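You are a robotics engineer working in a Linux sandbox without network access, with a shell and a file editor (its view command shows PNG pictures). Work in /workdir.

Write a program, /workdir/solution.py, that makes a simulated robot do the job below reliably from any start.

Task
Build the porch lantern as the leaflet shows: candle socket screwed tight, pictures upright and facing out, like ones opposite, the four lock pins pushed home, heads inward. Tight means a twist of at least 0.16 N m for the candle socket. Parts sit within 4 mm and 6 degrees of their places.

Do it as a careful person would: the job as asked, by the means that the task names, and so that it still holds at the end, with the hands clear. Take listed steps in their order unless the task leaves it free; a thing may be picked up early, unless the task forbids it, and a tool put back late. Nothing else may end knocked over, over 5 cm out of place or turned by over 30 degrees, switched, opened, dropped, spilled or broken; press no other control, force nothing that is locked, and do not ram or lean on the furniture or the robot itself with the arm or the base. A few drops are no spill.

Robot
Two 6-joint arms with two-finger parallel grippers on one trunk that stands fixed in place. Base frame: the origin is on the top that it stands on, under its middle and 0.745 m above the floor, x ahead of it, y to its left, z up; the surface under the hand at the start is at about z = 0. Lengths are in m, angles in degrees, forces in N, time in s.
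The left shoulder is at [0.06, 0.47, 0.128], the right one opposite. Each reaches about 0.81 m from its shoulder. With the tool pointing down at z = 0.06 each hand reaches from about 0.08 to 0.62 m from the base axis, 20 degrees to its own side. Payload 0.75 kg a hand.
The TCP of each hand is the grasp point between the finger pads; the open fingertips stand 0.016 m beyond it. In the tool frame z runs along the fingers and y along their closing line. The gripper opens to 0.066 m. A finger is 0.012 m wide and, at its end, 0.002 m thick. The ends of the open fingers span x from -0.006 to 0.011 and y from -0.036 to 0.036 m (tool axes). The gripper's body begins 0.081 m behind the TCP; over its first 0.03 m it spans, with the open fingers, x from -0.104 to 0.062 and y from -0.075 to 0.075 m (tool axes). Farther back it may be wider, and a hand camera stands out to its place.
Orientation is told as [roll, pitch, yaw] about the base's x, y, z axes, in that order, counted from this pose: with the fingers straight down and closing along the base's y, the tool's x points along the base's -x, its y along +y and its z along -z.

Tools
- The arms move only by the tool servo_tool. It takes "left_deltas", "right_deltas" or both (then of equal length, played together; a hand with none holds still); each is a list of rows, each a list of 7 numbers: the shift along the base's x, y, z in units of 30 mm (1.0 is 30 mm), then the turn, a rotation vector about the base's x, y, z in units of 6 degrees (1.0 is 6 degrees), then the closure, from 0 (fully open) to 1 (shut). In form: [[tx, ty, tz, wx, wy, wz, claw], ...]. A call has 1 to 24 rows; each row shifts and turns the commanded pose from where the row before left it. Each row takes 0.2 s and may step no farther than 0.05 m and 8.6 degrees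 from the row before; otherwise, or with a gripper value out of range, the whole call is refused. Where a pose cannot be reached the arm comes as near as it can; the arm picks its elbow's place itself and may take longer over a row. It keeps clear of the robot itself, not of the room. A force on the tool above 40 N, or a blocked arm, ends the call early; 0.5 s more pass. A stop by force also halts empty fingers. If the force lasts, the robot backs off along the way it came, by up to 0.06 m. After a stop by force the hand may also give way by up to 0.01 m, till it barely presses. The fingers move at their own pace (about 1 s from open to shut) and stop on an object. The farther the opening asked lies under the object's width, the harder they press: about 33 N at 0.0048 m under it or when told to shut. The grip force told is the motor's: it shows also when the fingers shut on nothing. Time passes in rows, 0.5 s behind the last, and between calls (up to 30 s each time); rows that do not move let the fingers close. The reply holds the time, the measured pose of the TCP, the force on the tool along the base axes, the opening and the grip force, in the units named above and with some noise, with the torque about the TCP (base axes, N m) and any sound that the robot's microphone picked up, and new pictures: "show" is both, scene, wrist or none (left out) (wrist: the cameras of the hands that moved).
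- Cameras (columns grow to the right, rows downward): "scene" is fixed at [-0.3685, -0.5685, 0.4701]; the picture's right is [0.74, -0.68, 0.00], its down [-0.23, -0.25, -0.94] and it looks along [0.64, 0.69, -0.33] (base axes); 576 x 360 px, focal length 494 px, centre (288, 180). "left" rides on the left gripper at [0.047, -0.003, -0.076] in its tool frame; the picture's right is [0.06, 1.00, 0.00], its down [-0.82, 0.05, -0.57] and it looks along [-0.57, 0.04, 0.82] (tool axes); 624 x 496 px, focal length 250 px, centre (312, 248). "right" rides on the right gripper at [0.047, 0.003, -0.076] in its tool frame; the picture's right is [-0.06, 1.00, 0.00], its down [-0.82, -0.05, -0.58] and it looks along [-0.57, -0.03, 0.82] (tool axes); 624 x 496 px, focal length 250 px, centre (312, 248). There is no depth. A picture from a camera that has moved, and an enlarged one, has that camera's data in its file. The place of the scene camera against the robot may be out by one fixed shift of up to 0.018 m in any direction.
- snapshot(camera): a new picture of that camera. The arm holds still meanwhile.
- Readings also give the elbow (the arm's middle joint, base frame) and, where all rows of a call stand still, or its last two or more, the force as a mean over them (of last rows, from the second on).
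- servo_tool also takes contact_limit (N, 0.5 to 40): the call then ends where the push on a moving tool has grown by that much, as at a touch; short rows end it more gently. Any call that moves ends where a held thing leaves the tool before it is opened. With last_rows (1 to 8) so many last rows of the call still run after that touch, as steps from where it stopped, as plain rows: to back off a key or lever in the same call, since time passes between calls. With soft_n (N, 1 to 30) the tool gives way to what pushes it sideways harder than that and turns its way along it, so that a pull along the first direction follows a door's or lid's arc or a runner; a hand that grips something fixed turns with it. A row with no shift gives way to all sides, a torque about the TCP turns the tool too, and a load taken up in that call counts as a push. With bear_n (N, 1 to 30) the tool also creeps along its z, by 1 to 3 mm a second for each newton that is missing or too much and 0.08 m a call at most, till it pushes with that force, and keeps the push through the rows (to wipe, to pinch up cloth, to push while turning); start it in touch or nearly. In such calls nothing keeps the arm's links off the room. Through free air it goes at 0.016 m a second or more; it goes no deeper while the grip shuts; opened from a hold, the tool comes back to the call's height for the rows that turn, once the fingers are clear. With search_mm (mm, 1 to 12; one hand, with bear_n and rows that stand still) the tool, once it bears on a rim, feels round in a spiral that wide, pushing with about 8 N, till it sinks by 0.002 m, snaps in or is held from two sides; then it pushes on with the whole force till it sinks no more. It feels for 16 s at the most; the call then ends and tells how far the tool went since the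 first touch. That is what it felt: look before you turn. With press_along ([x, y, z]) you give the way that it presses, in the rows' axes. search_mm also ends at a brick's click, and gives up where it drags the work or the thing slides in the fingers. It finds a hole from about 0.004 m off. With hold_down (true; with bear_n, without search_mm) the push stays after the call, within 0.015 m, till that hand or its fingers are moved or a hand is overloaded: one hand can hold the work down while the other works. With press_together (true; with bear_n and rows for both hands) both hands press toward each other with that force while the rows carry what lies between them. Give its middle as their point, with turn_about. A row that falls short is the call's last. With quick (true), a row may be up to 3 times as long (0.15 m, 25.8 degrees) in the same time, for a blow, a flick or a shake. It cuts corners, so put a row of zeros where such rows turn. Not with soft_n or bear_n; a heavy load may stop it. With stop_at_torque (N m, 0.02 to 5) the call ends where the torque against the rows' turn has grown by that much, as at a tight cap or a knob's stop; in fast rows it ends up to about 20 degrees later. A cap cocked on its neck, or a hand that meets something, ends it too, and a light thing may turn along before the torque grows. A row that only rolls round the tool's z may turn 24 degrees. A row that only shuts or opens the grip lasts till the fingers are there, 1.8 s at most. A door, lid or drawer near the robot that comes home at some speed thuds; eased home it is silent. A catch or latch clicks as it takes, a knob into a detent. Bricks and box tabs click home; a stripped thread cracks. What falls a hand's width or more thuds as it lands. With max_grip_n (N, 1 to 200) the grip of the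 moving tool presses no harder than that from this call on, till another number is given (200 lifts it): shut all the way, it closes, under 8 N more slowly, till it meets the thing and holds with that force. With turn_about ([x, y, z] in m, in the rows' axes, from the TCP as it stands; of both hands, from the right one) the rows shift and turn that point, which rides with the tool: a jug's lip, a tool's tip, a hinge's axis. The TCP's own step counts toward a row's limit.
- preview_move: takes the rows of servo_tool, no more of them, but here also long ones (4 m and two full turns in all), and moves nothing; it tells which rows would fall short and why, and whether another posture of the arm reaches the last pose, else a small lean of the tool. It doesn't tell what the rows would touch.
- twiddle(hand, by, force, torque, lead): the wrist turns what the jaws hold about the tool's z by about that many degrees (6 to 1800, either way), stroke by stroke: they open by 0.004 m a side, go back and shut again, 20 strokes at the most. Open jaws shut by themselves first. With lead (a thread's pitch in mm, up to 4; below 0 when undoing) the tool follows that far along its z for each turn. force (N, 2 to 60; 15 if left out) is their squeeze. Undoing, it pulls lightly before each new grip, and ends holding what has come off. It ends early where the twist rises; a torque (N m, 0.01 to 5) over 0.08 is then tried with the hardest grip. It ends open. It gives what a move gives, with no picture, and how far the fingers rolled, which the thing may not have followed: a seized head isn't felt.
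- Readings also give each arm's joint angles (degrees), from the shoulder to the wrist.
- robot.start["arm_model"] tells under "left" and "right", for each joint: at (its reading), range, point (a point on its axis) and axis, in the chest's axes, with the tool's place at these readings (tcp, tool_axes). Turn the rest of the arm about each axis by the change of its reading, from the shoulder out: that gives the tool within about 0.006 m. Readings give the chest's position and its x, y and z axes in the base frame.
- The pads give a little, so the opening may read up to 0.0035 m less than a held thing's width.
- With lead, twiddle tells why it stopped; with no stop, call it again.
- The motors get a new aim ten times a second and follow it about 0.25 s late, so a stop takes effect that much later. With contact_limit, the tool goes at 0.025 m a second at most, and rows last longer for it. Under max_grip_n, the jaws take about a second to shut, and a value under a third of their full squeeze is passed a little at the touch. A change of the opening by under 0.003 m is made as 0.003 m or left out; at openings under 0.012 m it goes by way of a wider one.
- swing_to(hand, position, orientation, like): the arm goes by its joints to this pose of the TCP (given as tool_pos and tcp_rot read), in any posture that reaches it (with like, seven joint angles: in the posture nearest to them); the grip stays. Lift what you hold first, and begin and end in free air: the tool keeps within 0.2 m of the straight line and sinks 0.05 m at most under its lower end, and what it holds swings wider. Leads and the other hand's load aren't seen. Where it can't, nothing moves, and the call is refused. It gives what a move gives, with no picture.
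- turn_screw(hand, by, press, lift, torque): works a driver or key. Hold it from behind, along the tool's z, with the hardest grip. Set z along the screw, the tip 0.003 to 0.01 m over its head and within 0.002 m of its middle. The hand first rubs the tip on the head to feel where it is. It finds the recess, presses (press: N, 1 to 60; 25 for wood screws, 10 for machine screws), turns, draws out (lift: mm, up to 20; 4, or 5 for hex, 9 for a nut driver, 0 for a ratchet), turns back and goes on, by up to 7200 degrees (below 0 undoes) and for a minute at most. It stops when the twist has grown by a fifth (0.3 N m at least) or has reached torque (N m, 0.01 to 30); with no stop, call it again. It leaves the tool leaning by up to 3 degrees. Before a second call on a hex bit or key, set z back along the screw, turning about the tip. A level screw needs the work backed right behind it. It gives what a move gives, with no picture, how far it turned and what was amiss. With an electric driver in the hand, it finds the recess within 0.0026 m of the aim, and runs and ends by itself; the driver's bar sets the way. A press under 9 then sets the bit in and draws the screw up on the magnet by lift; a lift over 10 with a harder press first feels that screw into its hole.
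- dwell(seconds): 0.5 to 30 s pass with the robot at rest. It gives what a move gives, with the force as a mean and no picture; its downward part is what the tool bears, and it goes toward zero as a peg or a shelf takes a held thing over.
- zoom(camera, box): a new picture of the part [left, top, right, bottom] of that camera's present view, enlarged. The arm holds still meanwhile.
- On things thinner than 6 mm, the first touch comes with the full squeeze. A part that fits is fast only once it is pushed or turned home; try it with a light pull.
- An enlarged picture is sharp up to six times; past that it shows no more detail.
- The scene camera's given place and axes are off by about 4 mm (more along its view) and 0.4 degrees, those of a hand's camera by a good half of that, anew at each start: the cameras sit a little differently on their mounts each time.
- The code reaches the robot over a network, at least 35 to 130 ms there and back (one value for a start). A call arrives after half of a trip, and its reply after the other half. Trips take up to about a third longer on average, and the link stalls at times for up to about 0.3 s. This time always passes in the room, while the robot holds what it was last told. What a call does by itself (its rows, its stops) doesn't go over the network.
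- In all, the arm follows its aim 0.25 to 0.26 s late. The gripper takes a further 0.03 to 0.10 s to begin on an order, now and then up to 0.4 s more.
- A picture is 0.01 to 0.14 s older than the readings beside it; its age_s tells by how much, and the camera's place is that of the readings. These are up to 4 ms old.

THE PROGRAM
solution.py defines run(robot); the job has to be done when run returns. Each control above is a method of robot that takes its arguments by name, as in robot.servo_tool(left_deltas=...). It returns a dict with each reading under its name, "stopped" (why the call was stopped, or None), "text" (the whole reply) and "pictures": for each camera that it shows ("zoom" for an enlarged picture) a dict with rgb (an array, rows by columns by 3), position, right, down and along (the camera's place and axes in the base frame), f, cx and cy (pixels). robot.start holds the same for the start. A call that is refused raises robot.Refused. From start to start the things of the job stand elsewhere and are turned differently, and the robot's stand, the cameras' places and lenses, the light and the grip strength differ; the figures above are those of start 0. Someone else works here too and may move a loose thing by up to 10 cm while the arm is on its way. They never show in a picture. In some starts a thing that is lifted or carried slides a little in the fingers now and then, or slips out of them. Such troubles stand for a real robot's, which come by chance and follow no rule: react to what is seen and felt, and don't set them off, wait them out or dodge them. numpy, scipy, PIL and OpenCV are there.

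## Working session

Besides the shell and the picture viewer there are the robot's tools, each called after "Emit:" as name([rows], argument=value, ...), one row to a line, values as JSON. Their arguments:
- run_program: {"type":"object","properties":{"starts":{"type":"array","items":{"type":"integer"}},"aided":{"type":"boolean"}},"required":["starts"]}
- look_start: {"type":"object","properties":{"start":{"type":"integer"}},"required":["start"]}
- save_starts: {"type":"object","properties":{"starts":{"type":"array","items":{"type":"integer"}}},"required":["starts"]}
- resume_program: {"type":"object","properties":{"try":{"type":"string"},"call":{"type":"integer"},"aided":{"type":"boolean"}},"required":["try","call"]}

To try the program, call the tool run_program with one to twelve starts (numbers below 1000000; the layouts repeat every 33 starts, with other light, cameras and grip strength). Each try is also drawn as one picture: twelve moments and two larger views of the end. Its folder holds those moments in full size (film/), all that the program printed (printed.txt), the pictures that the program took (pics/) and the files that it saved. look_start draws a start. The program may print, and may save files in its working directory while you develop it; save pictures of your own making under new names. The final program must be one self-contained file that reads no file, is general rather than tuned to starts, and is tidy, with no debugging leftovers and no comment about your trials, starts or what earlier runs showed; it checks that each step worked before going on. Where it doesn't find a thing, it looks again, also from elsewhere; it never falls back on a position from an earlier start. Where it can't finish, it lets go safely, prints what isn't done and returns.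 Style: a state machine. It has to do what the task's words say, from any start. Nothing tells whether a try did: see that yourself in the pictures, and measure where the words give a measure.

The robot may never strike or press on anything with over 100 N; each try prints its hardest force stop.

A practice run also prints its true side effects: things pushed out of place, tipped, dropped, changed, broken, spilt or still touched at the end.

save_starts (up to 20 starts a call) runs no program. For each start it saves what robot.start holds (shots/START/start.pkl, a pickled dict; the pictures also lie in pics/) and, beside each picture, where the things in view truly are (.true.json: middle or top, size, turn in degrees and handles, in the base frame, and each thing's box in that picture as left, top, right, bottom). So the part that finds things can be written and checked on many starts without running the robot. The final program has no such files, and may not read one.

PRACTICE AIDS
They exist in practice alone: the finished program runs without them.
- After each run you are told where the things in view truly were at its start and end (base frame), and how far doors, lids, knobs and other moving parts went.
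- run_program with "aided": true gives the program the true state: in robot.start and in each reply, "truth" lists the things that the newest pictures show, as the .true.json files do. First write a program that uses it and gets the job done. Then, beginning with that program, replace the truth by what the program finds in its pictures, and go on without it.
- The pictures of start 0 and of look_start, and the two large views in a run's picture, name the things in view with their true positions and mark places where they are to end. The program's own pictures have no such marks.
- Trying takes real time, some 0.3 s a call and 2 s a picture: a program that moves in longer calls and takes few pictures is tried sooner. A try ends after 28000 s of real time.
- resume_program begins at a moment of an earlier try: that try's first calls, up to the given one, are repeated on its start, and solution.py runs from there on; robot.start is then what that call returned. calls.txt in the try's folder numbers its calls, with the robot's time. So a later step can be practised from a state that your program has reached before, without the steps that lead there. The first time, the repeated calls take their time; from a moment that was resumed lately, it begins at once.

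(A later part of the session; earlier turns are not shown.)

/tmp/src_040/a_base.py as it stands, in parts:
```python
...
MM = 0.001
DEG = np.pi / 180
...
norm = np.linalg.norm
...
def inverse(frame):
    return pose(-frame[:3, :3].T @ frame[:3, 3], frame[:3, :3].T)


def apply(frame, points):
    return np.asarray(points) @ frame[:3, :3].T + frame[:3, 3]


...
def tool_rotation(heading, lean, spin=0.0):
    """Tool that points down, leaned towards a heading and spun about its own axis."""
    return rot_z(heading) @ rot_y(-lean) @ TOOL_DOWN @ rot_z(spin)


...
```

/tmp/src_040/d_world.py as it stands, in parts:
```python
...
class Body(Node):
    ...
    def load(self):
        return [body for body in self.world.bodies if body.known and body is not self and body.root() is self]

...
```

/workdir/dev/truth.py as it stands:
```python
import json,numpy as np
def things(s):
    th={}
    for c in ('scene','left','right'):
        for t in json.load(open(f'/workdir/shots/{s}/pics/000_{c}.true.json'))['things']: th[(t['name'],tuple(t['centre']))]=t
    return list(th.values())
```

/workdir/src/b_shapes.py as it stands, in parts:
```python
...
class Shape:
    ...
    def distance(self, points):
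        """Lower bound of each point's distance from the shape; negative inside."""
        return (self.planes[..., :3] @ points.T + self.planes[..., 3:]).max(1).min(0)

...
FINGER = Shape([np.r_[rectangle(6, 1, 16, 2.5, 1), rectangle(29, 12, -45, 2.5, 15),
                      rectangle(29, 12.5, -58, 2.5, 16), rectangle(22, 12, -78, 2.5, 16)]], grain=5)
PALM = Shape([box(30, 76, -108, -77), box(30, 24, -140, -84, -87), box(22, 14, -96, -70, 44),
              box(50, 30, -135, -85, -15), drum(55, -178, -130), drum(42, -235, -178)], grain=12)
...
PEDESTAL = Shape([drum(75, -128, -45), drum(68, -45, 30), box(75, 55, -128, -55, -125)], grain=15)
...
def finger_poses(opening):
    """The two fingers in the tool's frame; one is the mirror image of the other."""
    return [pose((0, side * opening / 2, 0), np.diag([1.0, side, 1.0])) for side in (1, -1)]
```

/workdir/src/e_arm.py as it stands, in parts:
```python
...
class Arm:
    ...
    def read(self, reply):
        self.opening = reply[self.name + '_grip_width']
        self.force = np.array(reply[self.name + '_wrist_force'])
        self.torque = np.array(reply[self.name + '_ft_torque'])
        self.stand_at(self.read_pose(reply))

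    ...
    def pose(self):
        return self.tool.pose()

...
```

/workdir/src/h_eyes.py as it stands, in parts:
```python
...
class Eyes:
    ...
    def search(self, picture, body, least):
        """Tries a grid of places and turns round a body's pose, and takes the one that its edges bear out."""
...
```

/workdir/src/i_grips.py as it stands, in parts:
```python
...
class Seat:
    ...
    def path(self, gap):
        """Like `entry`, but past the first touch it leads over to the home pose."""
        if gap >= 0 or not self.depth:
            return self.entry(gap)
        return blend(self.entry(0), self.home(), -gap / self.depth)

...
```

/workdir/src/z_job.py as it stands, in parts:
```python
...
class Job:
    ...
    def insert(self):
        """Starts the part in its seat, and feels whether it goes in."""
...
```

```bash
cd /workdir; cat > /tmp/pr2.py <<'EOF'
import pickle,re,glob
exec(''.join(open(f).read() for f in sorted(glob.glob('/workdir/src/[ab]_*.py'))))
out=pickle.load(open('/workdir/runs/041_start29/probe.pkl','rb'))
radii=np.r_[0.23,0.23,np.arange(0.19,0.075,-0.006)]
D=[]
for az,z,head,lean,spin,t in out:
    m=re.search(r"\(row (\d+): ([^;]*); short by ([\d.]+) m and ([\d.]+)",t)
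    if m and 'body' in m.group(2) and int(m.group(1))>3:
        r=radii[int(m.group(1))-1]+float(m.group(3))
        D.append((az,z,head,lean,spin,r,pose((r*np.cos(az*DEG),r*np.sin(az*DEG),z-.128),tool_rotation((az+head)*DEG,lean*DEG,spin*DEG))))
if __name__=='__main__':
  tab={}
  for az,z,head,lean,spin,r,T in D:
    c=apply(inverse(T),PEDESTAL.skin)
    f=min(FINGER.distance(apply(inverse(p),c)).min() for p in finger_poses(.028))
    tab.setdefault((az,z,head,lean),[]).append('%4d:r%d f%d p%d'%(spin,r*1e3,f*1e3,PALM.distance(c).min()*1e3))
  for k,v in tab.items(): print(k,' | '.join(v))
EOF
python /tmp/pr2.py
```

```text
(-41, 0.02, 0, -40)    0:r124 f32 p39 |   60:r138 f35 p38 |  120:r136 f38 p36 |  -60:r138 f39 p38 | -120:r135 f38 p36
(-41, 0.02, 0, -24)    0:r125 f37 p21 |   60:r141 f31 p22 |  120:r141 f37 p24 |  -60:r142 f38 p24 | -120:r141 f33 p22
(-41, 0.02, 0, -8)    0:r135 f37 p13 |   60:r157 f30 p20 |  120:r155 f34 p15 |  -60:r157 f36 p16 | -120:r157 f31 p20
(-41, 0.02, 0, 0)    0:r144 f39 p7 |   60:r165 f30 p13 |  120:r163 f34 p13 |  -60:r165 f36 p13 | -120:r165 f32 p13
(-41, 0.02, 90, 24)    0:r159 f44 p13 |   60:r161 f32 p23 |  120:r146 f30 p10
(-41, 0.02, -90, 24)    0:r156 f40 p12 |  120:r159 f34 p10 |  -60:r161 f31 p24 | -120:r153 f37 p15
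(-41, 0.045, 0, -40)    0:r133 f37 p45 |   60:r141 f37 p43 |  120:r139 f35 p41 |  -60:r141 f37 p43 | -120:r138 f37 p41
(-41, 0.045, 0, -24)    0:r131 f42 p28 |   60:r140 f31 p23 |  120:r140 f36 p23 |  -60:r141 f37 p23 | -120:r140 f36 p23
(-41, 0.045, 0, -8)    0:r128 f32 p7 |   60:r150 f27 p13 |  120:r149 f32 p12 |  -60:r151 f34 p14 | -120:r150 f31 p13
(-41, 0.045, 0, 0)    0:r133 f29 p1 |   60:r156 f24 p9 |  120:r157 f31 p9 |  -60:r157 f31 p9 | -120:r157 f28 p9
(-41, 0.045, 0, 16)    0:r146 f28 p-6 |   60:r176 f26 p7 |  120:r173 f29 p1 |  -60:r176 f32 p4 | -120:r175 f29 p6
(-41, 0.045, 90, 24)    0:r152 f40 p11 |   60:r148 f25 p14 |  120:r145 f29 p13
(-41, 0.045, -90, 24)    0:r151 f37 p9 |  120:r146 f29 p8 |  -60:r146 f24 p13 | -120:r152 f36 p17
(-41, 0.09, 0, -40)    0:r124 f31 p55 |   60:r121 f22 p54 |  120:r117 f21 p57 |  -60:r118 f19 p53 | -120:r118 f19 p58
(-41, 0.09, 0, -24)    0:r127 f38 p32 |   60:r115 f16 p34 |  120:r126 f27 p39 |  -60:r113 f15 p34 | -120:r125 f26 p38
(-41, 0.09, 0, -8)    0:r127 f36 p11 |   60:r136 f19 p19 |  120:r134 f22 p19 |  -60:r137 f21 p19 | -120:r133 f21 p19
(-41, 0.09, 0, 0)    0:r125 f27 p2 |   60:r135 f14 p8 |  120:r133 f17 p8 |  -60:r135 f14 p8 | -120:r131 f15 p8
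(-41, 0.09, 0, 16)    0:r121 f9 p-8 |   60:r134 f3 p-7 |  120:r131 f1 p-8 |  -60:r134 f3 p-9 | -120:r130 f0 p-9
(-41, 0.09, 0, 40)    0:r150 f15 p-14 |   60:r165 f12 p-10 |  120:r160 f10 p-15 |  -60:r163 f9 p-13 | -120:r165 f12 p-11
(-41, 0.09, 90, 24)    0:r133 f24 p3 |   60:r129 f14 p10 |  120:r132 f25 p5
(-41, 0.09, -90, 24)    0:r134 f25 p3 |  120:r112 f4 p-4 |  -60:r125 f10 p8 | -120:r134 f26 p6
(0, 0.02, 0, -40)    0:r120 f26 p36 |   60:r128 f25 p30 |  120:r128 f25 p30 |  -60:r128 f25 p30 | -120:r125 f23 p28
(0, 0.02, 0, -24)    0:r121 f32 p17 |   60:r132 f26 p17 |  120:r131 f28 p18 |  -60:r132 f26 p19 | -120:r131 f28 p16
(0, 0.02, 0, -8)    0:r132 f33 p9 |   60:r149 f28 p10 |  120:r145 f26 p8 |  -60:r148 f28 p10 | -120:r148 f28 p10
(0, 0.02, 0, 0)    0:r139 f33 p5 |   60:r156 f27 p8 |  120:r153 f26 p7 |  -60:r154 f26 p7 | -120:r155 f27 p8
(0, 0.02, 0, 16)    0:r188 f66 p21
(0, 0.02, 90, 24)    0:r150 f33 p6 |   60:r155 f25 p18 |  120:r152 f33 p14 | -120:r148 f24 p2
(0, 0.02, -90, 24)    0:r172 f54 p20 |  120:r149 f25 p3 |  -60:r158 f28 p20 | -120:r155 f35 p16
(-85, 0.02, 0, -40)    0:r119 f26 p35 |   60:r127 f25 p30 |  -60:r127 f23 p34 | -120:r126 f25 p29
(-85, 0.02, 0, -24)    0:r119 f30 p16 |   60:r131 f25 p14 |  -60:r133 f27 p19 | -120:r131 f27 p14
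(-85, 0.02, 0, -8)    0:r130 f31 p7 |   60:r145 f23 p7 |  -60:r149 f26 p12 | -120:r146 f26 p8
(-85, 0.02, 0, 0)    0:r138 f32 p5 |   60:r152 f22 p5 |  -60:r156 f25 p8 | -120:r154 f26 p6
(-85, 0.02, 0, 16)    0:r189 f68 p23
(-85, 0.02, 90, 24)    0:r183 f65 p32 |   60:r155 f29 p20 |  120:r151 f32 p10
(-85, 0.02, -90, 24)    0:r145 f28 p3 |  120:r148 f22 p2 |  -60:r149 f20 p14 | -120:r145 f28 p11
```

```bash
cd /workdir; cat > /tmp/near.py <<'EOF'
import sys,glob;sys.path.insert(0,'/workdir/dev')
from truth import things
import numpy as np
for k in range(33):
    for t in things(k):
        c=np.array(t['centre'][:2])
        for sh in ((.06,.47),(.06,-.47)):
            d=c-sh
            if np.linalg.norm(d)<(0.19 if 'pin' in t['name'] else .24):
                y=np.radians(t['yaw']+180);u=np.array([np.cos(y),np.sin(y)])
                print(k,t['name'],'r%.0f az%.0f'%(1e3*np.linalg.norm(d),np.degrees(np.arctan2(d[1],d[0]))),'head r%.0f shank r%.0f'%(1e3*np.linalg.norm(d-.013*u),1e3*np.linalg.norm(d+.009*u)),'tip vs radial %.0f'%((np.degrees(y-np.arctan2(d[1],d[0]))+180)%360-180))
EOF
python /tmp/near.py
```

```text
1 lock pin r142 az-21 head r137 shank r146 tip vs radial -64
2 lock pin r147 az-14 head r160 shank r138 tip vs radial 170
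4 lock pin r136 az25 head r147 shank r130 tip vs radial -140
7 lock pin r189 az16 head r179 shank r196 tip vs radial -36
7 lock pin r143 az-19 head r156 shank r134 tip vs radial -174
9 lock pin r167 az-25 head r157 shank r174 tip vs radial 37
10 grooved post r228 az-47 head r240 shank r221 tip vs radial 153
10 lantern frame r232 az-4 head r219 shank r241 tip vs radial -1
14 lantern frame r200 az-4 head r188 shank r209 tip vs radial 19
19 lock pin r150 az44 head r163 shank r141 tip vs radial 177
19 lock pin r170 az-55 head r166 shank r174 tip vs radial -68
22 lock pin r122 az-88 head r132 shank r116 tip vs radial -135
25 grooved post r223 az-26 head r232 shank r217 tip vs radial 132
25 lock pin r185 az-89 head r184 shank r186 tip vs radial -84
26 lock pin r154 az-13 head r167 shank r145 tip vs radial -169
26 lock pin r176 az-86 head r164 shank r185 tip vs radial -21
27 lock pin r126 az-88 head r128 shank r125 tip vs radial -97
27 lock pin r148 az35 head r135 shank r157 tip vs radial 1
28 lock pin r122 az1 head r135 shank r113 tip vs radial -173
29 lock pin r128 az-41 head r119 shank r134 tip vs radial -44
30 battery candle r232 az57 head r222 shank r240 tip vs radial -37
30 lock pin r170 az-29 head r161 shank r176 tip vs radial -45
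31 lock pin r152 az-108 head r165 shank r143 tip vs radial -171
32 lock pin r153 az3 head r160 shank r149 tip vs radial 117
```

```bash
cd /workdir; cat > /tmp/pr3.py <<'EOF'
__name__='x'
exec(open('/tmp/pr2.py').read())
from scipy.optimize import least_squares
F=[np.vstack([apply(T@p,FINGER.skin[::1]) for p in finger_poses(.028)]) for *_,T in D]
P=[apply(T,PALM.skin) for *_,T in D]
def dist(pts,x,az):
    a,c,sl,top=x[:4]
    r=np.hypot(pts[:,0],pts[:,1]);z=pts[:,2]+.128
    R=(a+c*np.sin(2*np.arctan2(pts[:,1],pts[:,0]))**2)*MM
    return np.maximum((r-R+sl*z)/np.hypot(1,sl),z-top*MM).min()
def res(x):
    return np.array([min(dist(f,x,0),dist(p,x,0),PALM.distance(apply(inverse(d[-1]),PEDESTAL.skin)).min()-x[4]*MM if 0 else pp-x[4]*MM)/MM for f,p,d,pp in zip(F,P,D,PP)])
PP=[PALM.distance(apply(inverse(d[-1]),PEDESTAL.skin)).min() for d in D]
keep=[i for i,d in enumerate(D) if d[3]<=0 or d[2]]
D=[D[i] for i in keep];F=[F[i] for i in keep];P=[P[i] for i in keep];PP=[PP[i] for i in keep]
for x0 in ([100,10,.1,90,5],[100,10,.3,120,5],[100,10,0,70,5]):
    s=least_squares(res,x0,loss='soft_l1',f_scale=2,x_scale=[3,3,.05,10,3]);print(s.x.round(2),s.cost,np.std(s.fun))
r=res(s.x);tab={}
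for d,v in zip(D,r): tab.setdefault(d[:4],[]).append(int(round(v)))
for k,v in tab.items(): print(k,v)
EOF
python /tmp/pr3.py
```

```text
[ 1.0416e+02  1.0740e+01 -1.0000e-02  7.7570e+01  2.4800e+00] 229.8998068528414 2.3860819245583222
[112.72  16.51   0.41 103.56  10.12] 876.4395512526576 6.157881051660552
[ 1.0412e+02  1.0770e+01 -1.0000e-02  7.7570e+01  2.8300e+00] 229.93203531898558 2.389273855492047
(-41, 0.02, 0, -40) [-6, 0, 0, 0, -1]
(-41, 0.02, 0, -24) [-2, -1, 0, 0, 1]
(-41, 0.02, 0, -8) [-3, -2, -2, -2, 0]
(-41, 0.02, 0, 0) [-1, -1, -1, -2, 0]
(-41, 0.02, 90, 24) [1, -2, -7]
(-41, 0.02, -90, 24) [0, -4, -2, 2]
(-41, 0.045, 0, -40) [3, 2, 3, 3, 1]
(-41, 0.045, 0, -24) [3, 0, 1, 1, 1]
(-41, 0.045, 0, -8) [-5, -1, 0, 0, 1]
(-41, 0.045, 0, 0) [-4, -1, 0, -1, 0]
(-41, 0.045, 90, 24) [2, -2, -6]
(-41, 0.045, -90, 24) [2, -1, -4, 1]
(-41, 0.09, 0, -40) [2, 4, 0, 0, 2]
(-41, 0.09, 0, -24) [1, 2, 1, 0, 1]
(-41, 0.09, 0, -8) [2, 1, 2, 2, 0]
(-41, 0.09, 0, 0) [-1, 0, 1, 0, 0]
(-41, 0.09, 90, 24) [1, 2, 0]
(-41, 0.09, -90, 24) [0, -7, 1, 1]
(0, 0.02, 0, -40) [0, 0, 2, 0, -1]
(0, 0.02, 0, -24) [4, 0, 1, 0, 1]
(0, 0.02, 0, -8) [3, 0, -1, -1, 2]
(0, 0.02, 0, 0) [3, 0, -1, -2, 1]
(0, 0.02, 90, 24) [1, -3, 2, -6]
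(0, 0.02, -90, 24) [1, -5, -2, 5]
(-85, 0.02, 0, -40) [-2, -1, -1, 0]
(-85, 0.02, 0, -24) [0, -2, 1, 1]
(-85, 0.02, 0, -8) [0, -4, 1, -1]
(-85, 0.02, 0, 0) [1, -5, 0, 0]
(-85, 0.02, 90, 24) [7, -2, 2]
(-85, 0.02, -90, 24) [-3, -5, -4, -7]
```

```bash
cd /workdir; sed -n '/PLAN.* pin0/,+45p' runs/040_start422/log.txt | cut -c1-200 | head -60; cat dev/ed.py; cat dev/build.sh
```

```text
[1610 p285 2514s] PLAN 2.6 pin0 left grip22 lean-32 [-0.  0. 19.] -> [300. 151. 186.] short17 4s
[1610 p285 2514s] == approach real 4551 cpu 390
[1610 p285 2514s] MOVE pin0 left grip22 lean-32 [-0.  0. 19.] -> [300. 151. 186.] short17
[1611 p285 2522s]  grip l 26.0 -> 25.9 0.0 shift [-0.1  0.   0.3]
[1614 p285 2532s]  mv l 36  at [ 57.6 260.3  80.8] miss [-0.7 -2.2  2.6] [-0.8  0.1 -0. ] F [-0.4, -2.1, 5.8] Mz 0.03 w 25.9 eq [-0.1, -0.5, -0.3, -0.0, 0.0, -0.1] sag [-0.1, 0.9, 0.3, 0.1, 0.1, 0.0]
[1615 p286 2532s] o286 left z3.3 pin0 158 0.83 s0.6 0.1
[1617 p286 2535s]  mv l 4  at [ 65.4 283.5  41.3] miss [-0.1 -2.1  1.4] [-0.4  0.1 -0. ] F [-0.5, -1.6, 5.3] Mz 0.09 w 25.9 eq [0.0, -0.2, -0.3, -0.0, 0.1, 0.1] sag [-0.1, 0.8, 0.2, 0.1, 0.1, 0.0]
[1618 p287 2535s] o287 left z2.5 pin0 134 0.88 s0.9 0.3
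[1618 p287 2535s] == grasp real 4574 cpu 391
[1626 p287 2544s]  adv l left 0.2 (lat|left|F) 0.7|23.4|5 0.4|20.6|6 0.5|17.1|6 1.2|13.0|5 0.2|10.3|5 0.5|6.6|5 0.2|2.2|3 0.9|0.2|6 rot [0.1 0.3 0.2] w 25.9
[1627 p287 2545s]  grip l 0.0 -> 10.9 32.0 shift [ 0.   0.4 -0.1]
[1628 p288 2545s] o288 left z2.1 pin0 86 0.86 s1.1 1.5
[1632 p288 2550s]  adv l left -0.5 (lat|left|F) 3.2|14.1|4 5.4|10.2|8 1.8|5.0|9 0.8|-0.5|8 rot [ 0.4 -0.3  0. ] w 10.9
[1633 p289 2550s] o289 left z2.1 pin0 84 0.83 s0.3 0.2
[1633 p289 2550s] == carry real 4594 cpu 392
[1638 p289 2570s]  mv l 31  at [299.9 119.4 211.1] miss [-0.8  1.3 -0.9] [-0.1  0.2  0. ] F [0.2, 0.4, 4.4] Mz -0.17 w 10.9 eq [0.2, -0.2, 0.5, -0.4, -0.1, 0.3] sag [0.0, 0.7, 0.4, -0.1, 0.1, 0.2]
[1638 p289 2570s] == align real 4624 cpu 393
[1639 p290 2570s] o290 left z2.1 Gbase 133 0.69 s1.2 0.4|post1 33 0.61 s0.7 0.3|pin0 83 0.83 s0.5 0.5|frame 76 0.93 s0.8 0.2
[1639 p290 2570s]  doubt 0.85 miss [[-1.5, -7.5, 7.2]] inhand [-1.3 -0.6  2.1  0.1  0.2  0.1]
[1640 p291 2570s] o291 left z2.1 Gbase 49 0.72 s0.7 0.2|post1 33 0.64 s0.7 0.2|pin0 85 0.88 s0.4 0.2|frame 21 0.85 s0.1 0.0
[1641 p292 2570s] o292 scene z6.0 Gbase 414 0.80 s1.3 0.1|post1 37 0.73 s0.8 0.1|post1 37 0.82 s0.6 0.2 JUMP|frame 178 0.90 s0.8 0.1|post0 17 0.93 s0.4 0.1|post3 71 0.76 s0.7 0.1|panel2 152 0.82 s0.8 
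[1641 p292 2570s]  doubt 0.71 miss [[-1.3, -7.4, 7.0]] inhand [-1.3 -0.6  2.4  0.1  0.5  0.1]
[1642 p293 2570s] o293 scene z6.0 Gbase 475 0.82 s0.9 0.1|post1 52 0.86 s0.5 0.1|frame 191 0.91 s0.6 0.1|panelholder 13 0.97 s0.4 0.1|post0 17 0.89 s0.3 0.0|post3 88 0.75 s0.7 0.1|panel2 278 0.86 s0.9
[1642 p293 2570s]  doubt 0.71 miss [[-1.3, -7.4, 7.0]] inhand [-1.3 -0.6  2.4  0.1  0.5  0.1]
[1643 p293 2575s]  grip r 66.0 -> 65.6 0.1 shift [-0.1 -0.8  0.2]
[1646 p293 2585s]  mv r 32  at [199.1  91.3 245.9] miss [-3.5  0.4 -3.5] [-0.3  0.4  0.5] F [-0.3, -8.7, 0.5] Mz -0.3 w 65.6 eq [0.3, -0.0, 0.4, 0.3, -0.4, -0.0] sag [0.1, 0.6, 0.4, 0.1, 0.1, 0.1]
[1647 p294 2585s] o294 right z3.3 Gbase 546 0.85 s0.7 0.3|post1 150 0.79 s0.7 0.4|pin0 51 0.76 s1.8 1.5|frame 399 0.88 s0.9 0.2|panel3 100 0.74 s0.3 0.1
[1647 p294 2585s]  doubt 0.28 miss [[-0.4, -6.6, 3.9]] inhand [-1.3 -0.6  1.2 -0.1 -0.   0. ]
[1647 p294 2585s]  doubt 0.28 miss [[-0.4, -6.6, 3.9]] inhand [-1.3 -0.6  1.2 -0.1 -0.   0. ]
[1647 p294 2585s]  doubt 0.28 miss [[-0.4, -6.6, 3.9]] inhand [-1.3 -0.6  1.2 -0.1 -0.   0. ]
[1647 p294 2585s]  doubt 0.28 miss [[-0.4, -6.6, 3.9]] inhand [-1.3 -0.6  1.2 -0.1 -0.   0. ]
[1647 p294 2585s]  doubt 0.28 miss [[-0.4, -6.6, 3.9]] inhand [-1.3 -0.6  1.2 -0.1 -0.   0. ]
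[1647 p294 2585s] == insert real 4655 cpu 398
[1650 p294 2589s]  adv l left 0.5 (lat|left|F) 1.2|3.2|2 0.8|2.2|4 1.2|0.5|4 rot [ 0.  -0.1  0.1] w 10.9
[1651 p295 2589s] o295 left z2.1 Gbase 148 0.70 s0.8 0.2|post1 51 0.67 s0.1 0.0|pin0 83 0.74 s0.3 0.1|frame 74 0.86 s0.4 0.1
[1651 p295 2589s]  doubt 0.24 miss [[0.5, -8.7, 0.4]] inhand [-1.3 -0.6  1.2 -0.2 -0.   0.1]
[1651 p295 2589s]  doubt 0.24 miss [[0.5, -8.7, 0.4]] inhand [-1.3 -0.6  1.2 -0.2 -0.   0.1]
[1651 p295 2589s]  doubt 0.24 miss [[0.5, -8.7, 0.4]] inhand [-1.3 -0.6  1.2 -0.2 -0.   0.1]
[1651 p295 2589s]  doubt 0.24 miss [[0.5, -8.7, 0.4]] inhand [-1.3 -0.6  1.2 -0.2 -0.   0.1]
[1651 p295 2589s]  doubt 0.24 miss [[0.5, -8.7, 0.4]] inhand [-1.3 -0.6  1.2 -0.2 -0.   0.1]
[1663 p295 2603s]  adv l left 0.6 (lat|left|F) 1.1|14.7|5 0.9|14.5|8 0.3|13.2|8 0.3|11.8|9 0.7|9.4|8 0.4|8.9|8 0.4|7.2|10 0.5|5.7|9 0.7|4.8|9 0.3|3.3|9 0.4|1.3|8 0.9|0.6|11 rot [-0.4  0.1 -0.3] w 10.9
[1663 p295 2603s]  doubt 0.30 miss [[-1.1, 6.4, 0.1]] inhand [-1.3 -0.6  1.2 -0.2 -0.   0.1]
[1663 p295 2603s] == press real 4701 cpu 400
[1665 p295 2605s]  adv l left 0.8 (lat|left|F) 1.9|1.2|13 2.0|0.8|14 rot [-0.6  0.  -0.6] w 10.9
[1665 p295 2605s] == release real 4706 cpu 400
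[1666 p295 2606s]  mv l 1 C at [297.  133.5 205.3] miss [-0.7 -0.8  0.2] [-0.1 -0.  -0.1] F [1.1, -2.0, -0.5] Mz -0.08 w 10.9 eq [-0.1, -0.0, 0.0, -0.1, -0.1, 0.0] sag [0.0, 0.7, 0.4, -0.1, 0.1, 0.2]
[1798 p320 2831s] PLAN 2.6 pin0 left grip52 lean0 [-7.  2. 24.] -> [300. 151. 186.] short17 3s
[1798 p320 2831s] == approach real 5047 cpu 446
[1798 p320 2831s] MOVE pin0 left grip52 lean0 [-7.  2. 24.] -> [300. 151. 186.] short17
[1799 p320 2838s]  grip l 28.0 -> 27.5 0.1 shift [0.9 0.2 0.5]
[1801 p320 2843s]  mv l 9  at [295. 115. 279.] miss [-1.  -1.4 -0.5] [-0.   0.2  0.2] F [7.9, -10.5, 5.3] Mz 0.04 w 27.5 eq [-0.1, 0.2, -0.2, -0.2, 0.1, -0.3] sag [-0.0, 1.2, 0.3, -0.1, 0.2, -0.2]
[1802 p321 2843s] o321 left z3.2 Gbase 549 0.55 s0.6 0.2|pin0 106 0.61 s1.0 0.2|frame 240 0.74 s1.4 0.3|post1 72 0.68 s0.7 0.1|post3 22 0.87 s0.1 0.0
[1804 p321 2847s]  mv l 5  at [297.  116.  232.9] miss [ 0.2 -0.4 -1.6] [ 0.1 -0.1 -0.1] F [8.9, -13.3, 6.1] Mz -0.04 w 27.5 eq [-0.1, 0.1, 0.2, 0.1, -0.3, 0.1] sag [-0.1, 1.2, 0.4, -0.1, 0.1, -0.1]
[1805 p322 2847s] o322 left z2.4 Gbase 435 0.52 s1.7 0.3|pin0 90 0.55 s0.8 0.2|frame 170 0.53 s1.0 0.3|post1 55 0.74 s0.4 0.1|post3 35 0.82 s0.4 0.1
[1805 p322 2847s] == grasp real 5065 cpu 449
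[1814 p322 2858s]  adv l left -0.2 (lat|left|F) 1.1|19.8|6 1.0|17.6|6 1.4|14.1|6 0.7|11.6|2 1.0|8.0|3 0.8|5.6|5 0.6|1.8|5 0.4|1.7|5 0.2|-0.2|5 rot [-0.2 -0.3 -0.2] w 27.5
[1815 p322 2860s]  grip l 0.0 -> 12.8 31.8 shift [-0.3 -0.2 -0.9]
[1816 p323 2860s] o323 left z2.0 Gbase 253 0.52 s1.0 0.2|pin0 17 0.61 s0.8 0.9|frame 138 0.52 s0.7 0.2|post1 31 0.77 s0.3 0.1|post3 44 0.83 s0.8 0.2
[1819 p323 2864s]  adv l left 0.2 (lat|left|F) 3.0|15.6|6 1.7|7.2|7 0.6|0.2|7 rot [-0.3 -0.   0.2] w 12.8
[1820 p324 2864s] o324 left z2.0 Gbase 260 0.57 s0.8 0.1|pin0 22 0.87 s0.5 0.9|frame 136 0.58 s0.4 0.1|post1 46 0.75 s0.3 0.0|post3 38 0.88 s0.6 0.1
def sub(f,a,b):
    f='/workdir/'+(f if '/' in f else 'src/'+f);s=open(f).read(); assert s.count(a)==1,(f,s.count(a),a); open(f,'w').write(s.replace(a,b))
def between(f,a,b,new):
    f='/workdir/'+(f if '/' in f else 'src/'+f);s=open(f).read(); assert s.count(a)==1,(f,s.count(a),a); i=s.index(a);j=s.index(b,i+1) if b else len(s); open(f,'w').write(s[:i]+new+s[j:])
#!/bin/bash
# usage: build.sh [resume pkl|-] [stop expr over s,name] ; dev build with harness
cd /workdir; R=${1:--}; [ "$R" = "-" ] && R=None || R="'/workdir/$R'"
S=$(python - <<'PY'
import re
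t=open('/workdir/src/z_job.py').read()
print([m for m in re.findall(r"    def (\w+)\(self\):",t) if f"'{m}'" in t])
PY
)
{ cat src/*.py dev/dbg.py; echo "RESUME=$R"; echo "STOP=lambda s,name: ${2:-False}"; echo "STATES=$S"; [ -f dev/extra.py ] && cat dev/extra.py; } > solution.py
python -c "exec(open('/workdir/solution.py').read());print(STATES)"
```

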